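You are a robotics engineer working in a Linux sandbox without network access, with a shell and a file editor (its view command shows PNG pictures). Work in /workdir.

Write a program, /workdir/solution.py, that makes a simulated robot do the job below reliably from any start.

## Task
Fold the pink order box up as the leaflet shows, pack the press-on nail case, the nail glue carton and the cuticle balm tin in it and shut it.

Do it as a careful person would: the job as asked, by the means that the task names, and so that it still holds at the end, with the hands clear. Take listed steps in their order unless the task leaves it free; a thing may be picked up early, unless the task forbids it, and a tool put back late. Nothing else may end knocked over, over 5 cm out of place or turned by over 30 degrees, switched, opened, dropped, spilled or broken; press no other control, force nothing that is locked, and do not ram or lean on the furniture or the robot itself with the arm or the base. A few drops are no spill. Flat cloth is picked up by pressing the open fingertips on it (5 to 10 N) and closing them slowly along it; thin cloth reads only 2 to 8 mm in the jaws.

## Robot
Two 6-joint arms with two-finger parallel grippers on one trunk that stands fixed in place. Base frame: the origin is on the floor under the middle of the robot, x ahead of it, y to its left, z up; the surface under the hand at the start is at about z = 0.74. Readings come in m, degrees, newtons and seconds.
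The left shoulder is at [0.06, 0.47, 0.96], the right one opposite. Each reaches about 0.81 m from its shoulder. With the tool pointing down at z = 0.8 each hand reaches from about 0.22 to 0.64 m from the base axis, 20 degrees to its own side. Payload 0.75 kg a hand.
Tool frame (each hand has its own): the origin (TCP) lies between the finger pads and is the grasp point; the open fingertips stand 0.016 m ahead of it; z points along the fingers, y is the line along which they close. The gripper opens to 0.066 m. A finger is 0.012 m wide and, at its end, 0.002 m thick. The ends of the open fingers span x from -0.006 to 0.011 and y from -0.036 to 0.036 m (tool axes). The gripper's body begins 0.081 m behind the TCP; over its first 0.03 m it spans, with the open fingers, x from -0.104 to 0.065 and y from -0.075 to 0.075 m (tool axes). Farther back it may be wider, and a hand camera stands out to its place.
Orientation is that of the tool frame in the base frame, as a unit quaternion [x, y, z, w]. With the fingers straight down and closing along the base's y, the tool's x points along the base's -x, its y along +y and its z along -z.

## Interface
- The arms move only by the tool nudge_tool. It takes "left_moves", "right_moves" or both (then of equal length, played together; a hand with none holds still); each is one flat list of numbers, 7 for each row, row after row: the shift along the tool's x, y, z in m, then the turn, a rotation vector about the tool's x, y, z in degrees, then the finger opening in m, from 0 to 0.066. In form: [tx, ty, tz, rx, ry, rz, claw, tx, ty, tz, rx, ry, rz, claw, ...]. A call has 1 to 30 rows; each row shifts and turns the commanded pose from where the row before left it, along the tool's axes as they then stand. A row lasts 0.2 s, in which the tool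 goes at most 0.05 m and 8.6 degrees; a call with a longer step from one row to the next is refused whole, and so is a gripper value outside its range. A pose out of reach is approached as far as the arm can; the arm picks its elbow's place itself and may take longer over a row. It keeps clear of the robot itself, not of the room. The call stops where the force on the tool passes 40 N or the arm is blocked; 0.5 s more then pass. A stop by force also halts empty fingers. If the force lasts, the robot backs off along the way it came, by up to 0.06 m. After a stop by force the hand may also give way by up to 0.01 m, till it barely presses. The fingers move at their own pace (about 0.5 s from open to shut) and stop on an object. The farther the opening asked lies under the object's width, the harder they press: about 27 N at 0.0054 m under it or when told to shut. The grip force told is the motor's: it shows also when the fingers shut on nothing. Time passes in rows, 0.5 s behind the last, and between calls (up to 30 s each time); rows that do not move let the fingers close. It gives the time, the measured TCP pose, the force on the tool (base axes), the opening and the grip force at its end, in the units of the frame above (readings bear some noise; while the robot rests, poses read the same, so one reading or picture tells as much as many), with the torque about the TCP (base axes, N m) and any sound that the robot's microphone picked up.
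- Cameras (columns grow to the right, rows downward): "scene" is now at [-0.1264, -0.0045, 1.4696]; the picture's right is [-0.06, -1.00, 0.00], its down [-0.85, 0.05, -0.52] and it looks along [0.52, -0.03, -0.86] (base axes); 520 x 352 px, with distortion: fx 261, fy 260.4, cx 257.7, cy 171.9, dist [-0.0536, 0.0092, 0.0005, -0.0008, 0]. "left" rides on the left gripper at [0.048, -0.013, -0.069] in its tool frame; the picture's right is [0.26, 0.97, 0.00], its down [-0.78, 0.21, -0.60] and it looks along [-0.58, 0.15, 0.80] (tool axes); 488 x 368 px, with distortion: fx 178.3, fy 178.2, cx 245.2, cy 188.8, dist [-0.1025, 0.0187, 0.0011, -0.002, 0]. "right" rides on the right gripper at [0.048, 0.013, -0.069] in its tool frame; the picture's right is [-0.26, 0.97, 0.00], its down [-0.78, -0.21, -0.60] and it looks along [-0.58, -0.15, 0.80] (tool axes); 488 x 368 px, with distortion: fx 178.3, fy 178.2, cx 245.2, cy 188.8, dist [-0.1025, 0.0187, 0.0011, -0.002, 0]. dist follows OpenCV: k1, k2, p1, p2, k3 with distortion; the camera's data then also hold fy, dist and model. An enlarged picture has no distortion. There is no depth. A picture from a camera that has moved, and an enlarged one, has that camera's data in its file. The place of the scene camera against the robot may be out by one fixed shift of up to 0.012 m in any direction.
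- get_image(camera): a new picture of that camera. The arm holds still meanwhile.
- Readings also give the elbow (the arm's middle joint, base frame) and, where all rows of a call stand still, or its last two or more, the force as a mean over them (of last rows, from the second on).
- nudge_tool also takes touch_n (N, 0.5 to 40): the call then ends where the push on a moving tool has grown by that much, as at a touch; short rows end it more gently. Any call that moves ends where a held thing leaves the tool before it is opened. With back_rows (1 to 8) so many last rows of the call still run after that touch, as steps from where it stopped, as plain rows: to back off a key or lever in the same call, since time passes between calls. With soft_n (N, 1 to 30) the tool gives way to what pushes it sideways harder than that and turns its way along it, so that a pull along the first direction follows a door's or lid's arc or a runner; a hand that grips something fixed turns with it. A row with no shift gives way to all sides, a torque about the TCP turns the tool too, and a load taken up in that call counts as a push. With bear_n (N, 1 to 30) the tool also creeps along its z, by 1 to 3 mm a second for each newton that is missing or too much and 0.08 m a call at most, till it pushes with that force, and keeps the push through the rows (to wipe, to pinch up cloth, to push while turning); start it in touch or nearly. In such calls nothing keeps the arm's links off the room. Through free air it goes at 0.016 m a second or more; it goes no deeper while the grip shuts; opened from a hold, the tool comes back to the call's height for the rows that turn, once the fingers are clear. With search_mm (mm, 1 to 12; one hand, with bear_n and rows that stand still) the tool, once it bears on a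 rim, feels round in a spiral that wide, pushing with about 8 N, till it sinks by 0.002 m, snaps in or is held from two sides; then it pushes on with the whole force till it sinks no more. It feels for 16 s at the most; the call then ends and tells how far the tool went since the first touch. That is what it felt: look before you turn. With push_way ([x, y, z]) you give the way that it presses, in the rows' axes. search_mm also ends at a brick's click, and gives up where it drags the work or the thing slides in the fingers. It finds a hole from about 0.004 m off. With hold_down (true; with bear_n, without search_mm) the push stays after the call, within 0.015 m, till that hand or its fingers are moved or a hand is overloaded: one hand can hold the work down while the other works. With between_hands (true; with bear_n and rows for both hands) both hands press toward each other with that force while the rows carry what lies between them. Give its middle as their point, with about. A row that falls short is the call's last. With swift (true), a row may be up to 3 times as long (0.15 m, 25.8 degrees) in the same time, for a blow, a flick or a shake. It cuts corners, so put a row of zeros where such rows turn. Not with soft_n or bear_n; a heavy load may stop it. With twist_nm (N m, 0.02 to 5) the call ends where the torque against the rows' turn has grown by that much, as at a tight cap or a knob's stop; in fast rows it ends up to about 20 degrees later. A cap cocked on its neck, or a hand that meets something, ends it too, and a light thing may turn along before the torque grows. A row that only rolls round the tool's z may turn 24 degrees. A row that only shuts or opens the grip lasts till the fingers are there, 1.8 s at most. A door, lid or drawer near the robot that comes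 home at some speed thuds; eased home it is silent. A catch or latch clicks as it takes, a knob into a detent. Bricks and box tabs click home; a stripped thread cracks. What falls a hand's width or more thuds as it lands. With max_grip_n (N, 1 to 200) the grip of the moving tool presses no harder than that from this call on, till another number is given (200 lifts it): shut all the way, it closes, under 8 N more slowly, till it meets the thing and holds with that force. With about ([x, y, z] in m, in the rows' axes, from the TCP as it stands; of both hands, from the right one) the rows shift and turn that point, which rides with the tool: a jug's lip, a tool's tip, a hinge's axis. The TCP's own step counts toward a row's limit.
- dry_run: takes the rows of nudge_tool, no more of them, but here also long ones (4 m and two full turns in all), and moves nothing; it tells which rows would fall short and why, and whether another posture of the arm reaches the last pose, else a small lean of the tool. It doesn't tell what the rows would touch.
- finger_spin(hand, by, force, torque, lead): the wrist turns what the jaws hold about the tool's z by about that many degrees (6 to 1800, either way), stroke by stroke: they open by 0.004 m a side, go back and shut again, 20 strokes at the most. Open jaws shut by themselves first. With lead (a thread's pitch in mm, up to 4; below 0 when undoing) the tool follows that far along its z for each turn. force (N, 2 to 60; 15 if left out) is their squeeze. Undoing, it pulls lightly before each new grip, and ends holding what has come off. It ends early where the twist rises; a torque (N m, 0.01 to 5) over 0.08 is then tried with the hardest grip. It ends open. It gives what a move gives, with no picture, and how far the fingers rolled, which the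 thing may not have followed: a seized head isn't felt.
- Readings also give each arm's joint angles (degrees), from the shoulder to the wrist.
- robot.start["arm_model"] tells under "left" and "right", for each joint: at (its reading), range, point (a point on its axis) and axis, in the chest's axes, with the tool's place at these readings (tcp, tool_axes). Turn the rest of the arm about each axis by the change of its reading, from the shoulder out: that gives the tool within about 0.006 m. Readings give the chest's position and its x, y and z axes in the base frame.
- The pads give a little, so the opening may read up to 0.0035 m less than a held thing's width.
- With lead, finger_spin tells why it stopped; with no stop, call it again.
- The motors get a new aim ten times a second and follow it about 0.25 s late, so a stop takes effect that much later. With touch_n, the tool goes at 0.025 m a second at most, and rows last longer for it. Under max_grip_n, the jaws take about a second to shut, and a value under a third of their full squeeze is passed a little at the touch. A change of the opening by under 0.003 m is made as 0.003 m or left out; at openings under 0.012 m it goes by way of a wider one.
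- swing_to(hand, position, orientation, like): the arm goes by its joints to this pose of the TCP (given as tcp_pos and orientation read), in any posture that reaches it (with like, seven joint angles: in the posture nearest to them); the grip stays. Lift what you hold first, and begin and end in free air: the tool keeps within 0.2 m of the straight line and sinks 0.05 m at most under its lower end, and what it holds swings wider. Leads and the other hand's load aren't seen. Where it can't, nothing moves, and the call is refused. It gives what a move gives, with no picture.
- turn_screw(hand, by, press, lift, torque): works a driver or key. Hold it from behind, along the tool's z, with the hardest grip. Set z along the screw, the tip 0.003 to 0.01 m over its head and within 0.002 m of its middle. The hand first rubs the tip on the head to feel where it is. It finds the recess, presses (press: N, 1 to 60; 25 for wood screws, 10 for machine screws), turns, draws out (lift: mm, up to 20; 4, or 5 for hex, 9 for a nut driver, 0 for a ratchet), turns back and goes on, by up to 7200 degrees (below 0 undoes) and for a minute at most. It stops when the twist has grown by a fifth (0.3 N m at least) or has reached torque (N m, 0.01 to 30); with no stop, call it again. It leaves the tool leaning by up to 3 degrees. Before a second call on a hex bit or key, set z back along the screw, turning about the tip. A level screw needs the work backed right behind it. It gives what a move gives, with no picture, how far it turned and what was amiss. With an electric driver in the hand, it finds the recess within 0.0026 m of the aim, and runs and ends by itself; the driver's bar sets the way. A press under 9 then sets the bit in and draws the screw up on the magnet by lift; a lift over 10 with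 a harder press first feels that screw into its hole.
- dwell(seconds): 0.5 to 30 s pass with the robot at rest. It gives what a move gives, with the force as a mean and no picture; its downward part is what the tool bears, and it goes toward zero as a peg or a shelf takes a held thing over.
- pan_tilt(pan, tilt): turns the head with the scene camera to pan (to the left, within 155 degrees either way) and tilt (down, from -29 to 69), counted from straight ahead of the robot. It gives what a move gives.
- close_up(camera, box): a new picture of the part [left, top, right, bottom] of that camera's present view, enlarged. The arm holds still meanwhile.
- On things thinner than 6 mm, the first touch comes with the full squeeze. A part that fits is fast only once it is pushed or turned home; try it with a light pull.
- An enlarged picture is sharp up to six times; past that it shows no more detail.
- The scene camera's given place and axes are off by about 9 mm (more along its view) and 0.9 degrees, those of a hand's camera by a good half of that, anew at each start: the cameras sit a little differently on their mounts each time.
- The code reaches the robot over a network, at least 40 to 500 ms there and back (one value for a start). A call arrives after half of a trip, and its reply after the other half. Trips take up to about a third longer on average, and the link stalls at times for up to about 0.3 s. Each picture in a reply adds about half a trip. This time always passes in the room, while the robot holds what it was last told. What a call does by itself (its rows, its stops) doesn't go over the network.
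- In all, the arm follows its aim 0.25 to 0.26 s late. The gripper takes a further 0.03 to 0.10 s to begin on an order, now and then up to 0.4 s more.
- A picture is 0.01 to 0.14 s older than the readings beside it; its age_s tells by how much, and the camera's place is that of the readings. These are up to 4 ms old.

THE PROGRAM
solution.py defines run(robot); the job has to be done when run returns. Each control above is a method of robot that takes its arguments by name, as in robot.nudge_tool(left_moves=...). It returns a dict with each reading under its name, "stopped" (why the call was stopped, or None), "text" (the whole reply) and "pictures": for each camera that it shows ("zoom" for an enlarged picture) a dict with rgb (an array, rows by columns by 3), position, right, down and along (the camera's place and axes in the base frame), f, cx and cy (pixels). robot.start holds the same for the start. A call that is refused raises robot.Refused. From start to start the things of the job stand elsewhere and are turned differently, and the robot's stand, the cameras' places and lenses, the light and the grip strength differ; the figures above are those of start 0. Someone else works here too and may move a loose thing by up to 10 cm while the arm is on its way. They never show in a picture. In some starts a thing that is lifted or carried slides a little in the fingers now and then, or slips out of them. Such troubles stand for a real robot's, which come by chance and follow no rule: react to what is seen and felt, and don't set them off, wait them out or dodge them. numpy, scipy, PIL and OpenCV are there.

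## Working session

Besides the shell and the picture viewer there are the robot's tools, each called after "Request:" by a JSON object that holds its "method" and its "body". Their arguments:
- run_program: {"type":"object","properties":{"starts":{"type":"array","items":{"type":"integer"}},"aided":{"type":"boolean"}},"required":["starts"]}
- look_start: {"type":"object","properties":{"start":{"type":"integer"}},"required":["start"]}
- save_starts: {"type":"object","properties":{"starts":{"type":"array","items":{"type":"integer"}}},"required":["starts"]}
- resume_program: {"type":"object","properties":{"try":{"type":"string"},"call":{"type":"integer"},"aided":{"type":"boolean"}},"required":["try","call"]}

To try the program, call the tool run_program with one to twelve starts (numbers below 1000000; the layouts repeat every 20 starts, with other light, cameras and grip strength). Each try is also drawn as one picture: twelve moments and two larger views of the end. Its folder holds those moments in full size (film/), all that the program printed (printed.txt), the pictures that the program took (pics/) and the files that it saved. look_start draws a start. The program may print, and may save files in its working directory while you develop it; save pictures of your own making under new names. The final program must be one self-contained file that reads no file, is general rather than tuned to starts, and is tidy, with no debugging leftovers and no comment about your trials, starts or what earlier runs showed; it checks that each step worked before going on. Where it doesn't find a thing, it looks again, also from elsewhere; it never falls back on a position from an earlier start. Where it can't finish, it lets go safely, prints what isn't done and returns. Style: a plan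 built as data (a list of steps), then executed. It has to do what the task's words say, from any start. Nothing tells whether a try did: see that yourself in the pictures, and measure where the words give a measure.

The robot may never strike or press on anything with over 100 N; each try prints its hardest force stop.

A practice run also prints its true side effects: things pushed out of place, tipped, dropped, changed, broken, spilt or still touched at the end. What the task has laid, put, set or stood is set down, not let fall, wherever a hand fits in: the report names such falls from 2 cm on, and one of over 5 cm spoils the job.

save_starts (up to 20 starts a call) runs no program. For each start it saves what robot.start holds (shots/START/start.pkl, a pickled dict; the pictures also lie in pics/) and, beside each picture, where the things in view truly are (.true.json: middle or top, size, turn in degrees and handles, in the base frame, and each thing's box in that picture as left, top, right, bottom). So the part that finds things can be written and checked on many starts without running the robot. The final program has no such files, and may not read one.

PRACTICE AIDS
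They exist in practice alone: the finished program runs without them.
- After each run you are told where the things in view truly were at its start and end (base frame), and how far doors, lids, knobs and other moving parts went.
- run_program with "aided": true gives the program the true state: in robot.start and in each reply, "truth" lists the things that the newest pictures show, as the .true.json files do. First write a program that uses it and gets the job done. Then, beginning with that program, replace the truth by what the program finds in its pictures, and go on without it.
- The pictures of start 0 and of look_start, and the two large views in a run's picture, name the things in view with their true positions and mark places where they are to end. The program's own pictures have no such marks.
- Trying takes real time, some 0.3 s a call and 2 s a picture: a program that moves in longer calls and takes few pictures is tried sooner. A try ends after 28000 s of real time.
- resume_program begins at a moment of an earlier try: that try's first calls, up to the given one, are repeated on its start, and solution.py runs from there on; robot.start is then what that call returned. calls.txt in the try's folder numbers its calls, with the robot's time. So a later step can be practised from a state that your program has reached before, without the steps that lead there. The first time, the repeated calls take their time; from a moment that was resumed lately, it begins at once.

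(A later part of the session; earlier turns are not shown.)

```bash
cd /workdir && cat src/50_calibration.py src/55_tracking.py src/58_articles.py src/60_hands.py
```

```text
# ---------------------------------------------------------------- calibration on the flat blank

Sightings = namedtuple("Sightings", "points seen_at normals")
HandView = namedtuple("HandView", "arm q gap picture rim")
FINGER = np.array([[-0.9, -0.15, 15.5], [9.0, -0.15, 15.5], [-0.9, 1.3, 15.5], [9.0, 1.3, 15.5],
                   [-11.9, 2.9, -15], [15.3, 2.9, -15], [-11.9, 14.05, -15], [15.3, 14.05, -15]])


def misses(picture, camera, edges):
    """Pixels by which the edges would be off if the camera stood there, in the frame of their points."""
    return dot(picture.project(edges.points, camera)[0] - edges.seen_at, edges.normals)


def rim_edges(picture, camera, reach):
    """Where pink ends against something that is not the robot, near each point of the flat blank's rim."""
    uv, n, seen, (pink, grey) = picture.profiles(camera, (picture.magenta, picture.grey), RIM_POINTS,
                                                 np.cross(RIM_NORMALS, UP), RIM_NORMALS, reach)
    inside = shifted(pink, -6)
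    allowed = (shifted(grey, 8) > 0.35 * shifted(grey, -8)) & (inside > np.maximum(15, 0.1 * shifted(grey, -6)))
    offset, height = best_peak(drop(pink), allowed & (shifted(pink, 6) < 0.45 * inside))
    found = seen & (height > 12)
    return Sightings(RIM_POINTS[found], (uv + 0.5 * offset[:, None] * n)[found], n[found])


def finger_edges(picture, mount, gap, reach):
    """The outline of both fingertips in a hand's own picture."""
    rows = []
    for side in (-1, 1):
        corners = (FINGER + gap / 2 * Y) * [1, side, 1]
        d = carry(inverse(mount), corners)
        hull = list(cv2.convexHull((1000 * d[:, :2] / d[:, 2:]).astype(np.float32), returnPoints=False).ravel())
        for a, b in zip(hull, hull[1:] + hull[:1]):
            if 5 not in (a, b) and min(a, b) < 4 and abs(a - b) != 2:
                spots = corners[a] + np.linspace(0.15, 0.85, 8 if max(a, b) >= 4 else 3)[:, None] * (corners[b] - corners[a])
                rows += [(spot, (corners[b] - corners[a]) / 30, (spot - corners.mean(0)) / 10) for spot in spots]
    points, along, outward = (np.array(column) for column in zip(*rows))
    uv, n, seen, (grey,) = picture.profiles(mount, (picture.grey,), points, along, outward, reach)
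    offset, height = best_peak(-drop(grey), (shifted(grey, -6) < 0.6 * shifted(grey, 6)) & (shifted(grey, 6) > 60))
    found = seen & (height > 30)
    return Sightings(points[found], (uv + 0.5 * offset[:, None] * n)[found], n[found])


def sight_rim(picture, place):
    """The edges of the flat blank in a picture whose camera pose is only roughly known."""
    rough, x = inverse(on_table(find_flat_blank(picture, place)[0])) @ picture.camera, np.zeros(6)
    for reach in (14, 10, 6, 3, 2):
        edges = rim_edges(picture, nudged(rough, x), reach)
        x = least_squares(lambda x: np.r_[misses(picture, nudged(rough, x), edges), x / [10, 10, 10, 3, 3, 3]], x,
                          loss="soft_l1" if reach > 8 else "cauchy", f_scale=max(0.4, reach / 8), max_nfev=25, x_scale="jac").x
    agree = np.abs(misses(picture, nudged(rough, x), edges)) < 1
    return Sightings(*(part[agree] for part in edges))


def survey_poses(arm, lens, box, ground, count=6):
    """Poses over the blank that tell most about the arm's errors."""
    rng, choices = np.random.default_rng(0), []
    for _ in range(12000):
        wrist = carry(box, rng.uniform([-300, -300, 150], [300, 200, 340]))
        q = np.r_[arm.ik(pose(wrist + WRIST_TO_TCP * UP))[:3], rng.uniform([-50, 25, -130], [50, 110, 130])]
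        T = arm.fk(q)
        if arm.slack(q) < 4 or T[2, 2] > -0.5 or T[2, 3] < TABLE_Z + 85 or ground.hand_room(T) < 55:
            continue
        uv, seen = lens.project(carry(box, RIM_POINTS[::3]), T @ arm.mount)
        seen &= (uv[:, 1] < 0.5 * lens.size[1]) | (np.abs(uv[:, 0] - lens.centre[0]) < 50)
        if seen.mean() > 0.45 and np.linalg.norm(T[:3, 3] - box[:3, 3]) < 260:
            moves = [inverse(T) @ arm.fk(q + e) for e in np.eye(6)]
            J = np.hstack([np.array([np.r_[move[:3, 3], 3 * turn_of(move[:3, :3])] for move in moves]).T,
                           3 * np.eye(6)[:, 3:], np.vstack([T[:2, :3].T, np.zeros((3, 2))])])
            choices.append((q, seen.mean() * J.T @ J))
        if len(choices) == 150:
            break
    known, chosen = np.eye(11), []
    for _ in range(min(count, len(choices))):
        q, gain = choices.pop(int(np.argmax([np.linalg.slogdet(known + gain)[1] for _, gain in choices])))
        known, chosen = known + gain, chosen + [q]
    return [arm.fk(q) for q in sorted(chosen, key=lambda q: q[5])]


def calibrate(arms, place, scene, scene_rim, views):
    """Fit the blank's place, the joint offsets and all camera mounts to the views of the flat blank.

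    Returns the blank's place, the scene camera's correction and the median miss of the worst view in pixels."""
    spread = np.r_[30, 30, 5, 7, 7, 12, 0.6, 0.6, 0.6, np.tile([1, 0.7, 0.7, 2.5, 1.5, 3, 6, 6, 8, 0.35, 0.35, 0.35], 2),
                   np.tile([0.06, 0.1, 0.1, 0.15, 0.15, 0.15], len(views))]
    own = dict(zip(arms, (slice(9, 21), slice(21, 33))))

    def all_misses(x):
        to_blank = inverse(on_table(place + x[:3]))
        parts = [misses(scene, to_blank @ nudged(scene.given, x[3:9]), scene_rim)]
        for view, play, finger in zip(views, x[33:].reshape(-1, 6), fingers):
            errors = x[own[view.arm]]
            mount = nudged(CAMERA_MOUNT[view.arm.name], errors[6:])
            camera = to_blank @ view.arm.fk(view.q + errors[:6] + play) @ mount
            parts.append(np.r_[misses(view.picture, camera, view.rim), misses(view.picture, mount, finger) if finger else []])
        return parts

    x = np.zeros(len(spread))
    for reach, scales in ((0, (1000, 3, 1, 0.5)), (5, (3, 1, 0.5)), (2, (1, 0.5, 0.5))):
        fingers = [reach and finger_edges(view.picture, view.arm.mount, view.gap, reach) for view in views]
        for scale in scales:
            r = np.concatenate(all_misses(x))
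            J = np.stack([(np.concatenate(all_misses(x + 0.01 * e)) - r) / 0.01 for e in np.eye(len(x))], 1)
            weight = 1 / (1 + (r / scale) ** 2)
            x -= np.linalg.solve(J.T @ (J * weight[:, None]) + np.diag(spread ** -2.0), J.T @ (r * weight) + x / spread ** 2)
        for arm in arms:
            arm.offset, arm.mount = x[own[arm]][:6].copy(), nudged(CAMERA_MOUNT[arm.name], x[own[arm]][6:])
    return place + x[:3], x[3:9], max(np.median(np.abs(part)) for part in all_misses(x))
# ---------------------------------------------------------------- following the box as it is folded

Edges = namedtuple("Edges", "point across half band backed usable")


def edges_of(names):
    return np.flatnonzero(np.isin(EDGE_PANEL, [list(PANELS).index(name) for name in names]))


class BoxFit:
    """Fits the box's place and crease angles to pictures, by the edges where its pink ends.

    A state is (x, y, yaw) followed by the angles of CREASES. Cut edges show as bands that are not pink."""

    def __init__(self, pictures, place, angles):
        self.pictures, self.layers = pictures, {}
        self.state = np.r_[place, [angles[name] for name in CREASES]]
        self.spread, self.support = np.full(len(self.state), np.inf), 0.0

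    @property
    def place(self):
        return self.state[:3].copy()

    @property
    def angles(self):
        return dict(zip(CREASES, self.state[3:].tolist()))

    def pinkness(self, picture, scale):
        if (picture, scale) not in self.layers:
            zoom = picture.pixels_per_mm(on_table(self.place)[:3, 3])
            pink = np.maximum(cv2.GaussianBlur(picture.magenta, (0, 0), 0.5 * scale * zoom), -25)
            level = cv2.GaussianBlur(cv2.dilate(pink, np.ones((int(12 * zoom) | 1,) * 2)), (0, 0), 4 * zoom)
            self.layers[picture, scale] = pink / np.maximum(level, 40)
        return self.layers[picture, scale]

    @staticmethod
    def poses(states):
        poses = panel_poses(dict(zip(CREASES, states.T[3:])))
        frame = on_table(states[:, :3])
        return np.stack([frame @ T for T in poses.values()], 1)

    @staticmethod
    def placed(poses, which, vectors, shift=1):
        own = poses[:, EDGE_PANEL[which]]
        return np.einsum("hnij,nj->hni", own[..., :3, :3], vectors[which]) + shift * own[..., :3, 3]

    def edges(self, picture, states, which):
        """How the chosen edge points would look in each of the states."""
        eye, poses = picture.camera[:3, 3], self.poses(states)
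        point, out = self.placed(poses, which, EDGE_POINT), self.placed(poses, which, EDGE_OUT, 0)
        normal, ray = poses[..., :3, 2][:, EDGE_PANEL[which]], unit(point - eye)
        across = unit(np.cross(np.cross(normal, out), ray))
        across *= np.where(dot(across, out) < 0, -1, 1)[..., None]
        half = CARD / 2 * np.abs(dot(normal, across))
        band = EDGE_CUT[which] & (dot(out, ray) < 0)
        back, number = inverse(poses).astype(np.float32), np.arange(len(PANELS))[:, None]
        start = carry(back, [eye])

        def crossings(offset):
            """How far behind the edge a ray that passes it by that much meets each of the other panels."""
            way = carry(back, (point + offset[..., None] * across)[:, None]) - start
            t = (CARD / 2 - start[..., 2]) / np.where(np.abs(way[..., 2]) < 1e-3, 1e-3, way[..., 2])
            hit = (panel_at(start + t[..., None] * way) == number) & (number != EDGE_PANEL[which]) & (t > 0)
            return np.where(hit, (t - 1) * np.linalg.norm(point - eye, axis=-1)[:, None], np.inf).min(1)

        outside, inside = crossings(half + 2.5), crossings(-half - 2.5)
        backed = outside < np.inf
        usable = (outside > 6) & (inside > -1) & (~backed | band & (half > 0.6)) & picture.shows(point)
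        return Edges(point, across, half, band, backed, usable)

    def contrast(self, picture, edges, scale, shift=0.0):
        """How well the picture shows each edge, if it lies that much farther out."""
        layer, gap = self.pinkness(picture, scale), 0.4 + 0.8 * scale

        def at(offset):
            return picture.at_points(layer, edges.point + (offset + shift)[..., None] * edges.across)

        end = np.where(edges.band, -edges.half, edges.half)
        inside, outside = at(end - gap), at(np.where(edges.backed, edges.half, end) + gap)
        ridge = np.minimum(inside, outside) - at(0 * end)
        return np.clip(np.where(edges.backed, (1 + scale) * ridge, inside - outside), -0.2, 1.0) * edges.usable

    def score(self, states, which, scale):
        seen = [(picture, self.edges(picture, states, which)) for picture in self.pictures]
        shifts = np.array([-0.8, 0.8])[:, None, None] * scale
        return sum((self.contrast(picture, edges, scale, shifts).max(0) - 0.3 * edges.usable).sum(1) for picture, edges in seen)

    def search(self, changes, which, scale):
        """Take the best of the changes to the state, as told first by the chosen edges and then by all."""
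        states = self.state + changes
        rough = [self.score(part, which[::1 + len(which) // 160], scale) for part in np.array_split(states, 1 + len(states) // 200)]
        states = states[np.argsort(np.concatenate(rough))[-80:]]
        self.state = states[np.argmax(self.score(states, edges_of(PANELS), scale))]

    def search_place(self, reach, turn, step, which):
        shifts = grid(steps(-reach, reach, step), steps(-reach, reach, step), steps(-turn, turn, 0.45 * step))
        self.search(np.pad(shifts, ((0, 0), (0, len(CREASES)))), which, max(1.0, 0.6 * step))

    def search_angles(self, ranges, step):
        """Try the angles of a chain of creases over their ranges, all combined."""
        columns = [3 + CREASES.index(name) for name in ranges]
        values = grid(*(steps(low, high, step) for low, high in ranges.values()))
        changes = np.zeros((len(values), len(self.state)))
        changes[:, columns] = values - self.state[columns]
        self.search(changes, edges_of(carried_by(next(iter(ranges)))), max(1.0, 0.5 * step))

    def refine(self, expected, doubt, every, reaches):
        """Least squares on the offsets of the nearest edges, with the expected state as a prior."""
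        for reach in reaches:
            points = self.placed(self.poses(self.state + np.vstack([0 * doubt, 0.1 * np.eye(len(doubt))])), every, EDGE_POINT)
            slopes, offsets, usable = [], [], 0
            for picture in self.pictures:
                edges = self.edges(picture, self.state[None], every)
                score = self.contrast(picture, edges, 1.0, np.arange(-reach - 0.5, reach + 0.6, 0.5)[:, None]).T
                offset, height = best_peak(score)
                found = height > 0.25
                slopes.append(dot(points[1:] - points[0], edges.across).T[found] / 0.1)
                offsets.append(0.5 * offset[found])
                usable += edges.usable.sum()
            J, r, change = np.vstack(slopes), np.concatenate(offsets), np.zeros(len(doubt))
            for _ in range(4):
                weight = 1 / (1 + ((r - J @ change) / (0.4 * reach)) ** 2)
                known = J.T @ (J * weight[:, None]) + np.diag(doubt ** -2.0)
                change = np.linalg.solve(known, J.T @ (r * weight) + (expected - self.state) / doubt ** 2)
            self.state = self.state + change
        self.spread, self.support = np.sqrt(np.diag(inverse(known))), np.sum(weight > 0.4) / max(usable, 60)

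    def run(self, chains=(), lost=False):
        """chains: for each chain of creases that may have changed, {crease: (lowest, highest angle)}.

        The angles are sought both near the expected ones and over their whole ranges; the better fit is kept."""
        doubt = np.r_[100, 100, 50, np.full(len(CREASES), 1.5)]
        still = edges_of(set(PANELS) - {name for chain in chains for name in carried_by(next(iter(chain)))})
        if lost:
            self.search_place(140, 45, 14, still)
        self.search_place(20, 9, 5, still)
        self.refine(self.state, doubt, still, (5, 3))
        expected, angles, fits = self.state, self.angles, []
        doubt[[3 + CREASES.index(name) for chain in chains for name in chain]] = 20.0
        for span in (12, 360) if chains else (0,):
            self.state = expected
            for chain in chains:
                ranges = {name: np.clip(angles[name] + np.array([-span, span]), *limits) for name, limits in chain.items()}
                cells = np.prod([np.ptp(limits) for limits in ranges.values()])
                self.search_angles(ranges, max(2.0, (cells / 700) ** (1 / len(chain))))
            self.refine(expected, doubt, edges_of(PANELS), (4, 3, 2, 1.5))
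            fits.append((self.score(self.state[None], edges_of(PANELS), 1.0)[0] - span / 180, self.state, self.spread, self.support))
        _, self.state, self.spread, self.support = max(fits, key=lambda fit: fit[0])
        return self
# ---------------------------------------------------------------- the articles

ARTICLE_HEIGHT, BOARD_HEIGHT = 17.0, 8.0
Article = namedtuple("Article", "name length width hue least mark depth slot")
Found = namedtuple("Found", "place floor score")

# hue weighs red, green and blue; mark is the outline of what has that hue, depth how far down that reaches.
ARTICLES = [
    Article("press-on nail case", 80, 45, (1, -1, 0), 0.27, grid([-32, 32], [-10, 10]), 0.0, (-30, 2, 90)),
    Article("nail glue carton", 70, 26, (-1, 0.5, 0.5), 0.5, grid([-35, 35], [-13, 13]), ARTICLE_HEIGHT, (34, 20, 0)),
    Article("cuticle balm tin", 42, 42, (0.3, 0.7, -1), 0.62, [21 * rot_z(a)[:2, 0] for a in range(0, 360, 20)], ARTICLE_HEIGHT, (29, -22, 90))]


def match_article(picture, article, middle, reach, floor, step):
    """The best place for the article within reach of the middle, if it stood that far above the table."""
    top, half = TABLE_Z + floor + ARTICLE_HEIGHT, int(68 / step)
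    around = np.arange(-half - int(reach / step), half + int(reach / step) + 1) * step
    view = picture.top_view(middle[0] + around, middle[1] + around, top)
    blurred = cv2.GaussianBlur(view, (0, 0), (1.0 if article.depth else 2.5) / step)
    hue = blurred @ np.array(article.hue, np.float32) / np.maximum(blurred.mean(2), 35)
    votes, eye = np.clip((hue - article.least) / 0.15, -1, 1), picture.camera[:3, 3]
    foot = (eye[:2] - middle[:2]) * article.depth / (eye[2] - top)
    best = Found(None, floor, 0.0)
    for yaw in np.arange(0, 180, 2 * step) if article.length > article.width else [0]:
        corners = np.array(article.mark) @ rot_z(yaw)[:2, :2].T
        outline = np.round((np.vstack([corners, corners + foot])[:, ::-1] / step + half) * 16).astype(np.int32)
        shape = cv2.fillConvexPoly(np.zeros((2 * half + 1,) * 2, np.float32), cv2.convexHull(outline), 1.0, shift=4)
        rim = cv2.dilate(shape, cv2.getStructuringElement(cv2.MORPH_ELLIPSE, (2 * int(7 / step) + 1,) * 2)) - shape
        score = cv2.matchTemplate(votes, (shape / shape.sum() - rim / rim.sum()) / 2, cv2.TM_CCORR)
        i, j = np.unravel_index(score.argmax(), score.shape)
        if score[i, j] > best.score:
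            best = Found(np.array([middle[0] + around[i + half], middle[1] + around[j + half], yaw]), floor, float(score[i, j]))
    return best


def face_article(picture, article, found):
    """The place of an article whose print was found, from the edges of its top."""
    half = np.array([article.length, article.width, 0]) / 2
    out = np.repeat([X, -X, Y, -Y], 9, 0)
    points = out * half + np.cross(UP, out) * half * np.tile(np.linspace(-0.8, 0.8, 9), 4)[:, None]
    points[:, 2] = found.floor + ARTICLE_HEIGHT
    nearby = on_table(found.place) @ on_table(grid(steps(-5, 5, 1), steps(-12, 12, 1), steps(-4, 4, 1)))
    nearby[:, 2, 3] = TABLE_Z
    green = picture.rgb[..., 1].astype(np.float32)
    contrast = picture.at_points(green, carry(nearby, points - 1.5 * out)) - picture.at_points(green, carry(nearby, points + 1.5 * out))
    best = nearby[np.clip(contrast, -30, 60).sum(1).argmax()]
    return found._replace(place=np.r_[best[:2, 3], heading_of(best[:, 0])])


def stands_on_board(picture, place):
    """The board is bluish and the table is not."""
    ring = carry(on_table(place), [52 * rot_z(a)[:, 0] for a in range(0, 360, 10)])
    red, _, blue = picture.at_points(picture.rgb.astype(np.float32), ring[None])[0].T
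    return np.mean(blue > 0.98 * red) > 0.4
# ---------------------------------------------------------------- a hand at work

# A waypoint's frame lies between the ends of the fingers and is given in the box's axes, as is its push.
# angles holds the creases that are bent meanwhile. A hand can take each frame in two ways, half a turn apart.
Waypoint = namedtuple("Waypoint", "frame opening push angles", defaults=(NONE, {}))
FLIPS = np.array([pose(-TIP), pose(R=rot_z(180)) @ pose(-TIP)])


def jaws(heading, roll=0.0, pitch=0.0):
    """Fingers down, closing along the heading; roll lifts the front finger, which is the one on the heading's side."""
    return rot_z(heading) @ rot_y(-roll) @ rot_x(pitch) @ np.array([[0, 1, 0], [1, 0, 0], [0, 0, -1.0]])


def by_rear_finger(point, R, opening, push=NONE, angles=None):
    """The waypoint that puts the lowest corner of the rear fingertip at the point."""
    corner = [-np.clip(100 * R[2, 0], -5, 5), -opening / 2 - 0.6, 0]
    return Waypoint(pose(point - R @ corner, R), opening, push, angles or {})


def pinch(angles, name, point, heading, opening=0.0, back=0.0):
    """A pinch on a panel. The point and the way the fingers point are given as on the flat blank."""
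    fingers = rot_z(heading)[:, 0]
    frame = pose(np.r_[point, CARD / 2][:3] - back * fingers, np.stack([np.cross(UP, fingers), UP, fingers], 1))
    return Waypoint(panel_poses(angles)[name] @ frame, opening, NONE, angles)


def aside(waypoint, shift, **changes):
    """The waypoint shifted, with no push."""
    return waypoint._replace(frame=pose(shift) @ waypoint.frame, **{"push": NONE, **changes})


class Hand:
    """An arm at work on the box. The arm that holds the box meanwhile takes up half of its sideways push."""

    def __init__(self, job, arm, flip=0, holder=None):
        self.job, self.rig, self.arm, self.flip, self.holder = job, job.rig, arm, flip, holder

    def tool(self, waypoint):
        return self.job.box @ waypoint.frame @ FLIPS[self.flip]

    def miss(self, waypoint):
        """From the rear fingertip to where it should be."""
        frame = inverse(self.job.box) @ self.arm.tool @ inverse(FLIPS[self.flip])
        return carry(waypoint.frame, -waypoint.opening / 2 * Y) - carry(frame, -self.arm.gap / 2 * Y)

    def hop(self, waypoint, load=()):
        self.job.hop(self.arm, self.tool(waypoint), waypoint.opening, load)

    def go(self, *waypoints, speed=60.0, rest=0, settle=False):
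        axes, holder = self.job.box[:3, :3], self.holder
        track = self.rig.track(self.arm, [(self.tool(w), w.opening, axes @ w.push) for w in waypoints], speed)
        tracks = {self.arm: track}
        if holder:
            tracks[holder] = [(holder.goal, 0.0, np.r_[-0.5 * push[:2], holder.push[2]]) for _, _, push in track]
        self.rig.play(tracks, rest)
        if settle:
            self.rig.settle(self.arm)

    def follow(self, waypoints, most=12.0):
        """Along the waypoints against a load: the push is raised until the fingertip keeps up."""
        extra = 0.0
        self.go(waypoints[0], speed=30, rest=1)
        for before, waypoint in zip(waypoints, waypoints[1:]):
            way = unit(self.miss(waypoint) - self.miss(before))
            for _ in range(4):
                self.go(waypoint._replace(push=waypoint.push + extra * way), speed=30)
                miss = self.miss(waypoint)
                if np.linalg.norm(miss) > 20:
                    raise Trouble(f"the {self.arm.name} finger slipped or stuck")
                extra = np.clip(extra + 0.7 * (miss @ way) / self.arm.give(self.job.box[:3, :3] @ way), -4, most)
                if miss @ way < (1 if waypoint is waypoints[-1] else 4):
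                    break

    def take(self, thinnest, thickest, force=200):
        """Shut the fingers on something of about that thickness."""
        if not thinnest < self.rig.grip(self.arm, 0, max_grip_n=force) < thickest:
            raise Trouble(f"the {self.arm.name} hand closed to {self.arm.gap:.1f} mm")
```

```bash
cd /workdir && cat src/65_tasks.py
```

```text
# ---------------------------------------------------------------- tasks

PITCHES = (0, 8, -8, 16, -16, 24, -24)
SPINS = np.array([pose(R=rot_z(spin)) for spin in range(0, 360, 30)])


def holds_on_flat(spots):
    """Frames for shut fingers that press on flat card, as an array [spot and lean, spin]."""
    leans = [(0, 0)] + [(heading, lean) for lean in (14, 24, 32, 39) for heading in range(0, 360, 24)]
    return np.array([pose([*spot, CARD], aim(*lean)) for spot in spots for lean in leans])[:, None] @ SPINS


def holds_on_front_wall():
    """Frames for shut fingers that press on the finished front wall from in front, their tips lying along it."""
    frames = [by_rear_finger(np.array([x, -63.0, 49.0]), aim(heading, lean, spin - heading + 90), 0).frame
              for x in (-30, 0, 30) for lean in (32, 38, 45) for heading in range(30, 151, 15)
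              for spin in (-135, -112, -90, -68, -45, 45, 68, 90, 112, 135)]
    return np.reshape(frames, (-1, 10, 4, 4))


class Task:
    """One piece of work. Each of its styles is a tuple of arguments for way and perform, led by a pitch or tilt.

    way lists the key waypoints, from the first in free air to the last. chains names the creases that may change,
    and outcome the angles that they should have afterwards. By the allowance the hands may come nearer than usual
    to the card and to each other."""

    styles, holds, hold_force, chains, outcome = [(pitch,) for pitch in PITCHES], None, 0.0, (), {}
    among_walls, allowance = False, 0.0

    def __init__(self, name, job):
        self.name, self.job, self.angles = name, job, dict(job.angles)

    def way(self, *style):
        raise NotImplementedError

    def fetch(self, *style):
        """Waypoints in the robot's axes that come before the way."""
        return []

    def approach(self, hand, *style):
        hand.hop(self.way(*style)[0])
        self.job.observe()

    def perform(self, hand, *style):
        raise NotImplementedError


class Hinge:
    """A panel that starts out flat, seen in the plane across its crease. The rear finger works on it from outside."""

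    STIFFNESS = 4.0  # N mm a degree

    def __init__(self, name, at, heading, length, pitch):
        self.name, self.heading, self.length, self.pitch = name, heading, length, pitch
        self.out, self.at = rot_z(heading)[:, 0], np.array([*at, CARD / 2])

    def along(self, angle):
        return self.out * cos(angle) + UP * sin(angle)

    def resistance(self, angle, lever):
        return self.STIFFNESS * min(angle, 8.4 + 0.4 * angle) / lever * self.along(angle + 90)

    def beside(self, height=0.0, push=NONE):
        """The finger on the table, just outside the edge."""
        point = self.at + (self.length + 7) * self.out + (height - 1.3) * UP
        return by_rear_finger(point, jaws(self.heading + 180, 2.4, self.pitch), OPEN, push)

    def on_edge(self, angle, squeeze):
        point = self.at + (self.length + 0.6) * self.along(angle) - 1.2 * self.along(angle + 90)
        push = self.resistance(angle, self.length) - squeeze * self.along(0.7 * angle)
        return by_rear_finger(point, jaws(self.heading + 180, 2.4, self.pitch), 58.0, push)

    def behind(self, angle, overlap=10.0):
        """The finger outside the panel, reaching that far below its edge."""
        roll = np.interp(angle, [20, 70], [2.4, 10])
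        lean = min(roll + 5.7, 90 - angle)
        edge = self.at + self.length * self.along(angle) - 2 * self.along(angle + 90)
        point = edge - min(overlap, (edge[2] - 1.5) / max(cos(lean), 0.1)) * self.along(90 - lean)
        push = self.resistance(angle, self.length - np.interp(angle, [60, 85], [0, overlap]))
        return by_rear_finger(point, jaws(self.heading + 180, roll, self.pitch), np.interp(angle, [45, 90], [58, 36]),
                              push - np.interp(angle, [30, 60], [4, 1]) * self.along(angle), {self.name: angle})


def side_hinge(side, pitch, y=0.0):
    return Hinge(side + " side", (SIDES[side] * SIDE_X, y), 90 - 90 * SIDES[side], WALL, pitch)


def front_hinge(pitch):
    return Hinge("top", (0, -114), -90, 49.8, pitch)


class LiftEdge(Task):
    """Press on a flat panel's cut edge and raise it by friction, until its crease leaves room for a finger under it.

    The hold lies in line with the push, or the box would turn away."""

    hold_force, TOP = 17.0, 43

    def __init__(self, name, job, hinge, outcome):
        super().__init__(name, job)
        self.hinge, self.outcome, self.chains = hinge, outcome, [dict.fromkeys(outcome, (-3, 40))]
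        self.holds = holds_on_flat(np.outer([15, -10, -35, -55], hinge(0).out[:2]))

    def way(self, pitch):
        hinge = self.hinge(pitch)
        return [aside(hinge.beside(), 65 * UP), hinge.beside(), hinge.on_edge(self.TOP, 0), aside(hinge.beside(), 65 * UP)]

    def perform(self, hand, pitch):
        hinge, squeeze = self.hinge(pitch), 6.0 + self.job.attempts[self.name]
        hand.go(hinge.beside(8), settle=True)
        hand.go(hinge.beside(0, -6 * UP), speed=30, rest=1)
        hinge.at = hinge.at - np.clip(hand.miss(hinge.beside())[2], -4, 4) * UP
        touch = hinge.on_edge(0, squeeze)
        hand.go(touch._replace(push=touch.push - 2 * UP), speed=30, rest=3)
        hand.go(*(hinge.on_edge(angle, squeeze) for angle in (1, 2, 4, *steps(6, self.TOP, 3))), rest=10)
        hand.go(hinge.on_edge(34, 3), hinge.on_edge(24, 3), aside(hinge.on_edge(19, 0), 3 * hinge.out, opening=OPEN))


class RaiseSide(Task):
    """Push a side well past upright, so that it springs back to upright."""

    styles = [(pitch, y) for pitch in PITCHES for y in (-35, 0, 35)]
    holds, hold_force = holds_on_flat(grid([-30, 0, 30], [-48, -24, 24, 48])), 17.0

    def __init__(self, job, side):
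        super().__init__(side + " side", job)
        self.side, ears = side, (side + " front ear", side + " back ear")
        self.chains = [{self.name: (0, 110), ears[0]: (-50, 10)}, {ears[1]: (-50, 10)}]
        self.outcome = {self.name: 89.0, **dict.fromkeys(ears, -16.0)}
        self.top = job.overfold(self.name, 150, 90, 160)

    def way(self, *style):
        hinge, first = side_hinge(self.side, *style), self.angles[self.name]
        start = hinge.beside(2.5) if first < 30 else aside(hinge.behind(first - 16), NONE)
        sweep = [hinge.behind(angle) for angle in np.linspace(max(first, 40), self.top, 4)]
        return [aside(start, 65 * UP), start, *sweep, aside(hinge.behind(72), 55 * UP, angles=self.outcome)]

    def perform(self, hand, *style):
        hinge = side_hinge(self.side, *style)
        hand.go(self.way(*style)[1], settle=True)
        hand.follow([hinge.behind(angle) for angle in steps(self.angles[self.name], self.top, 10)])
        self.job.overfolded[self.name] = self.top
        hand.rig.dwell(30)
        hand.go(*(aside(hinge.behind(angle), NONE, opening=36.0) for angle in steps(self.top - 10, 72, 10)))


class Twist(Task):
    """Pinch a small panel, turn it well past square, and bring it back to square."""

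    def __init__(self, name, job, point, top, wait, posture):
        super().__init__(name, job)
        self.point, self.wait, self.posture = point, wait, posture
        self.top = 90 if self.angles[name] > 90 else job.overfold(name, top, 91, 166)
        self.outcome = {name: 90.0, **posture}

    def heading(self, tilt):
        raise NotImplementedError

    def at(self, angle, tilt, opening=0.0, back=0.0):
        return pinch({**self.angles, **self.posture, self.name: angle}, self.name, self.point, self.heading(tilt), opening, back)

    def start(self, tilt, back=0.0):
        return pinch(self.angles, self.name, self.point, self.heading(tilt), 28.0, back)

    def way(self, tilt):
        turn = [self.at(angle, tilt) for angle in np.linspace(self.angles[self.name], self.top, 7)]
        return [self.start(tilt, 45), *turn, self.at(90, tilt, 20.0, 45)]

    def perform(self, hand, tilt):
        hand.go(self.start(tilt, 20), settle=True)
        hand.go(self.start(tilt), rest=1)
        hand.take(0.8, 7)
        hand.go(*(self.at(angle, tilt) for angle in steps(self.angles[self.name], self.top, 5.5)), rest=1)
        self.job.overfolded[self.name] = self.top
        hand.rig.dwell(self.wait)
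        hand.go(*(self.at(angle, tilt) for angle in steps(self.top, 90, 5.5)), rest=1)
        hand.rig.grip(hand.arm, 20)


class TurnEar(Twist):
    styles = [(0,)]
    holds, hold_force = holds_on_flat(np.vstack([grid([-50, 0, 50], [-145, -35, 35, 150]), [(0, -95), (0, 95)]])), 12.0

    def __init__(self, job, side, end):
        self.sign, wall = SIDES[side], side + " side"
        point = (self.sign * (SIDE_X + 33), (EAR_Y + 40) * (1 if end == "back" else -1))
        super().__init__(f"{side} {end} ear", job, point, 157, 10, {wall: min(job.angles[wall], 89.0)})
        self.chains = [{wall: (75, 100), self.name: (-50, 125)}]

    def heading(self, tilt):
        return 90 + 90 * self.sign


class TurnWing(Twist):
    styles, allowance = [(27,), (33,)], 15.0
    holds, hold_force = holds_on_flat(grid([-40, 0, 40], [-25, 0, 20])), 12.0

    def __init__(self, job, side):
        self.sign = SIDES[side]
        super().__init__(side + " wing", job, (self.sign * (WING_X + 31), 206), 153, 30, {})
        self.chains = [LID_CHAIN, {self.name: (-20, 125)}]

    def heading(self, tilt):
        return -90 - self.sign * tilt


LID_CHAIN = {"back": (-3, 95), "lid": (-3, 100)}


def front_rows(rows, pitch):
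    """Waypoints from rows of the rear fingertip's y and z, the roll, the opening and the push along y and z."""
    return [by_rear_finger(np.array([0, y, z]), jaws(90, roll, pitch), opening, np.array([0, *(push or (0, 0))], float))
            for y, z, roll, opening, *push in rows]


class CurlFront(Task):
    """Crease the wall top beforehand, so that a finger gets under the front wall."""

    CURL = [(-161, 3, 2.4, 66, 4, 0), (-155, 13, 5, 66, 4, 1), (-147, 25, 8, 66, 4, 1), (-137, 37, 8, 66, 3, 1),
            (-122, 48, 5, 66, 2, 1), (-105, 55, 2.4, 66, 2, 0), (-92, 52, 2.4, 66, 2, -1), (-85, 46, 2.4, 66, 1, -1)]
    UNCURL = [(-100, 58, 2.4, 66), (-135, 55, 10, 66)]

    holds, hold_force = holds_on_flat(grid([-20, 0, 20], [20, 27, 34])), 17.0
    chains = [{"front": (-3, 100), "top": (-3, 112), "inner": (-5, 112)}]
    outcome = {"front": 8.0, "top": 55.0, "inner": 12.0}

    def way(self, pitch):
        edge = front_hinge(pitch).beside(3)
        return [aside(edge, 70 * UP), edge, *front_rows(self.CURL[3::2] + [(-135, 75, 10, 66)], pitch)]

    def perform(self, hand, pitch):
        hand.go(self.way(pitch)[1], settle=True)
        hand.go(*front_rows(self.CURL, pitch), rest=1)
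        hand.rig.dwell(10)
        hand.go(*front_rows(self.UNCURL, pitch))


class BuildFront(Task):
    """Raise the front wall, roll the inner wall over the ears and press its tabs home."""

    UNDER = [(-140, 70, 10, 66), (-130, 20, 18, 66), (-122, 4, 18, 66)]
    RAISE = [(-114, 4, 18, 66, 4, 0), (-111, 9, 18, 66, 4, 4), (-106, 16, 21, 66, 4, 5), (-100, 23, 24, 66, 4, 5),
             (-92, 29, 27, 66, 5, 4), (-84, 34, 30, 66, 6, 3), (-76, 37, 33, 66, 7, 1), (-68.1, 39, 36, 66, 8, -1)]
    ROLL = [(-68.1, 39, 36, 47, 8, -1), (-68.1, 29, 30, 47, 8, -4), (-68.1, 26, 19, 45, 7, -5), (-68.1, 24, 8, 42, 5, -5),
            (-68.1, 20, 2, 36, 3, -4), (-68.1, 14.5, 0, 28, 2, -3), (-68.1, 11.5, 0, 19, 0, -2), (-68.1, 10.5, 0, 9, 0, 0)]

    holds, hold_force, chains = CurlFront.holds, 17.0, CurlFront.chains
    outcome = {"front": 89.4, "top": 81.6, "inner": 97.5, **{name: 89.5 for name in CREASES if "side" in name or "front ear" in name}}

    def way(self, pitch):
        work = front_rows(self.UNDER[::2] + self.RAISE[3::4] + self.ROLL[1::3], pitch)
        return [*work, aside(work[-1], 75 * UP, angles=self.outcome)]

    def perform(self, hand, pitch):
        hand.go(*front_rows(self.UNDER, pitch), settle=True)
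        hand.go(*front_rows(self.RAISE, pitch), speed=40, rest=2)
        hand.go(*front_rows(self.ROLL[:1], pitch), rest=2)
        hand.go(*front_rows(self.ROLL[1:], pitch), speed=30)
        for height in (11, 9, 8, 8, 8):
            if hand.rig.grip(hand.arm, 0, max_grip_n=200) < 11:
                break
            hand.go(*front_rows([(-70, height, 0, min(hand.arm.gap + 7, 32), 2, -3)], pitch), rest=4)
            hand.go(*(w._replace(opening=0.0) for w in front_rows([(-68.1, height, 0, 9)], pitch)))
        else:
            raise Trouble("the inner wall did not come down")
        self.press(hand, pitch)

    @staticmethod
    def press(hand, pitch):
        clear, over = front_rows([(-76, 17, 0, 26), (-76, 68, 0, 26)], pitch)
        hand.go(clear, rest=3)
        hand.go(over)
        on_top = front_rows([(-63.8, 50, 0, 0)], pitch)[0]
        hand.go(aside(on_top, 18 * UP), rest=2)
        hand.go(aside(on_top, 8 * UP), settle=True)
        clicks = hand.rig.clicks
        for force in (6, 11, 16, 20):
            if hand.rig.clicks < clicks + 2:
                hand.go(on_top._replace(push=-force * UP), speed=30, rest=3)
        hand.go(on_top, aside(on_top, 20 * UP))


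def lid_shape(turn, rest):
    """How back wall, lid and flap share a turn of the flap's edge, starting from their angles at rest."""
    shares = {"back": 0.535, "lid": 0.385, "flap": 0.08}
    first = sum(rest[name] for name in shares)
    return {name: share * turn + np.clip(1 - (turn - first) / 70, 0, 1) * (rest[name] - share * first) for name, share in shares.items()}


class LiftLid(Task):
    """Press on the flap's cut edge and raise it by friction, until there is room for a finger under it."""

    styles = [(pitch, x) for pitch in PITCHES for x in (-35, 0, 35)]
    holds, hold_force = holds_on_flat(grid([-15, 15], [-20, 10, 40])), 17.0
    chains, outcome = [LID_CHAIN, {"flap": (-5, 30)}], {"back": 2.0, "lid": 7.0}

    def at(self, turn, pitch, x, squeeze=0.0, drop=0.0):
        shape = lid_shape(turn, dict.fromkeys(self.angles, 0.0))
        edge = on_panel(shape, "flap", x, EDGE_Y + 0.6, 0.3)
        chord = unit(edge - [x, WALL_Y, CARD / 2])
        push = -squeeze * chord + min(0.02 * turn, 0.5) * np.cross(X, chord)
        return by_rear_finger(edge - drop * UP, jaws(-90, 2.4, pitch), 62.0, push, shape)

    def way(self, *style):
        beside = aside(self.at(0, *style), 7 * Y)
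        return [aside(beside, 60 * UP), beside, self.at(46, *style, 12), aside(beside, 60 * UP)]

    def perform(self, hand, *style):
        beside = self.way(*style)[1]
        hand.go(aside(beside, 8 * UP), settle=True)
        hand.go(beside._replace(push=-5 * UP), speed=30, rest=1)
        grasp = (*style, 4.0 + self.job.attempts[self.name], np.clip(hand.miss(beside)[2], -4, 4))
        touch = self.at(0, *grasp)
        hand.go(touch._replace(push=touch.push - 2 * UP), speed=30, rest=3)
        hand.go(*(self.at(turn, *grasp) for turn in (1, 2, 4, 8, 12, 16, 20)), speed=30)
        hand.go(*(self.at(turn, *grasp) for turn in steps(23, 46, 3)), speed=50, rest=10)
        hand.go(*(aside(self.at(turn, *style), 2 * Y) for turn in (40, 32, 24)), aside(self.at(20, *style), 15 * Y))


class RaiseLid(Task):
    """Push the lid over the box from under the flap's edge, until it stays up by itself."""

    styles = LiftLid.styles
    holds, hold_force = holds_on_front_wall(), 9.0
    chains, outcome, TOP = LiftLid.chains, {"back": 38.0, "lid": 29.0, "flap": 1.0}, 138

    def at(self, turn, pitch, x):
        shape = lid_shape(turn, self.angles)
        edge = on_panel(shape, "flap", x, EDGE_Y + 0.6, 0.3)
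        chord, roll = unit(edge - [x, WALL_Y, CARD / 2]), np.interp(turn, [15, 70], [26, 2.4])
        lean = min(roll + 5.7, 90 - turn)
        point = edge - min(24, (edge[2] - 2.5) / max(cos(lean), 0.1)) * np.array([0, sin(lean), cos(lean)])
        push = np.interp(turn, [0, 140], [0.3, 1.3]) * np.cross(X, chord) - np.interp(turn, [60, 80], [1.2, 0]) * chord
        return by_rear_finger(point, jaws(-90, roll, pitch), 62.0, push, shape)

    def way(self, *style):
        first = sum(self.angles[name] for name in self.outcome)
        sweep = [self.at(turn, *style) for turn in np.linspace(first, self.TOP, 6)]
        return [aside(sweep[0], [0, 25, 60]), aside(sweep[0], [0, 14, 2]), *sweep[1:],
                aside(self.at(52, *style), [0, 20, 45], angles=self.outcome)]

    def perform(self, hand, *style):
        first = sum(self.angles[name] for name in self.outcome)
        hand.go(self.way(*style)[1], settle=True)
        hand.go(self.at(first, *style), speed=30, rest=1)
        hand.go(*(self.at(turn, *style) for turn in steps(first, self.TOP, 4)))
        hand.rig.dwell(30)
        hand.go(*(aside(self.at(turn, *style), NONE) for turn in steps(self.TOP - 8, 52, 9)), aside(self.at(52, *style), 20 * Y), speed=90)


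class BendFlap(Task):
    """Crease the flap only so far that it will spring against the front wall and keep the lid shut."""

    styles = LiftLid.styles
    holds, hold_force = TurnWing.holds, 12.0
    chains, outcome, TOP = [LID_CHAIN, {"flap": (-5, 110)}], {"back": 25.0, "lid": 28.0, "flap": 57.0}, 103

    def at(self, flap, turn, pitch, x, opening=0.0, back=0.0):
        share = turn / (self.angles["back"] + self.angles["lid"])
        angles = {**self.angles, "back": self.angles["back"] * share, "lid": self.angles["lid"] * share, "flap": flap}
        return pinch(angles, "flap", (x, FLAP_Y + 22), pitch - 90, opening, back)

    def way(self, *style):
        flap, turn, wanted = self.angles["flap"], self.angles["back"] + self.angles["lid"], self.outcome["flap"]
        top = self.TOP if flap < wanted else wanted - 4
        bend = [self.at(flap + (top - flap) * t, turn + (35 - turn) * t, *style) for t in steps(0, 1, 0.2)]
        return [self.at(flap, turn, *style, 30.0, 50), *bend, self.at(wanted, 60, *style), self.at(wanted, 60, *style, 30.0, 45)]

    def perform(self, hand, *style):
        _, grasp, *bend, release, _ = self.way(*style)
        hand.go(grasp._replace(opening=30.0), settle=True)
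        hand.take(0.8, 7)
        hand.go(*bend, rest=1)
        hand.rig.dwell(3)
        hand.go(release, rest=1)
        hand.rig.grip(hand.arm, 30)


class Pack(Task):
    """Take an article by its long sides and set it down in its place on the floor of the box."""

    among_walls, GRIP, CARRY_Z = True, 8.0, 66.0

    def __init__(self, job, article):
        super().__init__(article.name, job)
        self.article, self.found = article, job.found[article.name]
        turns = range(0, 180, 30) if article.length == article.width else [0]
        self.styles = [(pitch, turn, end) for pitch in (0, 12, -12, 22, -22, 30, -30) for turn in turns for end in (0, 180)]

    def grasp(self, place, floor, pitch, play):
        R = jaws(place[2] + 90, 0, pitch)
        return Waypoint(pose([*place[:2], floor + 4 + 5 * abs(sin(pitch))] + 4 * R[:, 2] * [1, 1, 0], R), min(OPEN, self.article.width + play))

    def fetch(self, pitch, turn, end):
        grasp = self.grasp(self.found.place + [0, 0, turn], TABLE_Z + self.found.floor, pitch, 22)
        return [aside(grasp, (self.CARRY_Z - self.found.floor) * UP), grasp]

    def way(self, pitch, turn, end):
        put = self.grasp(np.add(self.article.slot, [0, 0, end]), CARD, pitch, 8)
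        return [aside(put, self.CARRY_Z * UP), put, aside(put, self.CARRY_Z * UP)]

    def pick_up(self, *style):
        return [w._replace(frame=inverse(self.job.box) @ w.frame) for w in self.fetch(*style)]

    def approach(self, hand, *style):
        hand.hop(self.pick_up(*style)[0])
        self.job.observe()
        before, now = self.found, self.job.locate(self.article)
        if now.score > 0.45 and np.linalg.norm(now.place[:2] - before.place[:2]) > 6:
            raise Trouble("it has been moved")

    def perform(self, hand, *style):
        article, (over, grasp) = self.article, self.pick_up(*style)
        hand.go(aside(grasp, 22 * UP), settle=True)
        hand.go(grasp, speed=40, rest=1, settle=True)
        hand.take(article.width - 6, article.width + 6, self.GRIP)
        above, put, _ = self.way(*style)
        hand.go(over._replace(opening=0.0), speed=80)
        self.check_grip(hand)
        hand.hop(above._replace(opening=0.0), grid([-article.length / 2, article.length / 2], [-article.width / 2, article.width / 2], [22]))
        hand.rig.settle(hand.arm)
        self.check_grip(hand)
        hand.go(aside(put, 8 * UP, opening=0.0), speed=50, settle=True)
        hand.go(aside(put, -1 * UP, opening=0.0, push=-1.5 * UP), speed=20, rest=2)
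        hand.go(aside(put, -1 * UP), rest=4)
        hand.rig.grip(hand.arm, put.opening, max_grip_n=200)

    def check_grip(self, hand):
        if hand.arm.gap < self.article.width - 8:
            raise Trouble("it slipped out of the fingers")


class ShutLid(Task):
    """Push the lid over with the rear finger, bend the flap in with the front one, and ease the lid home."""

    TUCK = [(149, 58), (151, 66), (152, 75), (153, 85), (154, 95), (155, 105), (157, 110), (159, 112), (161, 112), (163, 112)]
    styles, allowance = [(pitch, x) for pitch in PITCHES[:5] for x in (-25, 0, 25)], 8.0
    holds, hold_force = RaiseLid.holds, 8.0
    chains, outcome = [LID_CHAIN, {"flap": (30, 100)}], {"back": 89.0, "lid": 90.0, "flap": 89.0}

    @staticmethod
    def shape(turn, flap):
        back = np.interp(turn, [0, 110, 130, 150, 180], [0, 68, 80, 86, 88])
        return {"back": back, "lid": turn - back, "flap": flap}

    def over(self, turn, pitch, x):
        shape, roll = self.shape(turn, self.angles["flap"]), np.interp(turn, [20, 40, 70, 120, 145], [30, 14, 2.4, 2.4, 10])
        lean = min(roll + 5.7, 90 - turn)
        edge = on_panel(shape, "lid", x, FLAP_Y + 0.5, -0.5)
        point = edge - min(34, edge[2] - 3) * np.array([0, sin(lean), cos(lean)])
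        return by_rear_finger(point, jaws(-90, roll, pitch), OPEN, np.interp(turn, [60, 140], [0, 1]) * panel_poses(shape)["lid"][:3, 2], shape)

    def tuck(self, turn, flap, pitch, x):
        shape = self.shape(turn, flap)
        on_lid = on_panel(shape, "lid", x, FLAP_Y - 49.5, -0.5)
        span = on_panel(shape, "flap", x, FLAP_Y + 27, -0.5) - on_lid
        R = jaws(-90, heading_of([-span[1], span[2]]), pitch)
        return by_rear_finger(on_lid, R, min(OPEN, np.linalg.norm(span) - 1.2), 0.074 * max(flap - 58, 0) * Y, shape)

    def lower(self, turn, roll, force, pitch, x):
        shape = self.shape(turn, 95)
        return by_rear_finger(on_panel(shape, "lid", x, FLAP_Y - 49.5, -0.5), jaws(-90, roll, pitch), 60.0, -force * UP, shape)

    def way(self, *style):
        first = min(self.angles["back"] + self.angles["lid"], 140)
        start, end = self.over(first, *style), self.lower(180, 10, 0, *style)
        rise = [self.over(turn, *style) for turn in np.linspace(first, 147, 4)[1:]]
        return [aside(start, [0, 20, 70], angles={}), aside(start, 16 * Y, angles={}), *rise,
                *(self.tuck(*row, *style) for row in self.TUCK[::3]), end, aside(end, 45 * UP)]

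    def perform(self, hand, *style):
        first = min(self.angles["back"] + self.angles["lid"], 140)
        hand.go(self.way(*style)[1], settle=True)
        hand.go(*(self.over(turn, *style) for turn in steps(first, 147, 6)), speed=50, rest=2)
        for rows in (self.TUCK[:3], self.TUCK[3:6], self.TUCK[6:]):
            hand.go(*(self.tuck(*row, *style) for row in rows), speed=30, rest=2)
        last = self.tuck(164, 112, *style)
        hand.go(aside(last, -3 * Y, opening=last.opening + 6, push=-UP), self.lower(166, -8, 1, *style), speed=30, rest=2)
        for row in ((168, 0, 1), (171, 6, 1.5), (175, 10, 2), (180, 10, 3)):
            hand.go(self.lower(*row, *style), speed=30, rest=1)
            if hand.miss(self.lower(*row, *style))[2] < -9:
                raise Trouble("the lid does not go down")
        hand.go(self.lower(180, 10, 4, *style), rest=3)
        hand.go(self.lower(180, 10, 0, *style))
```

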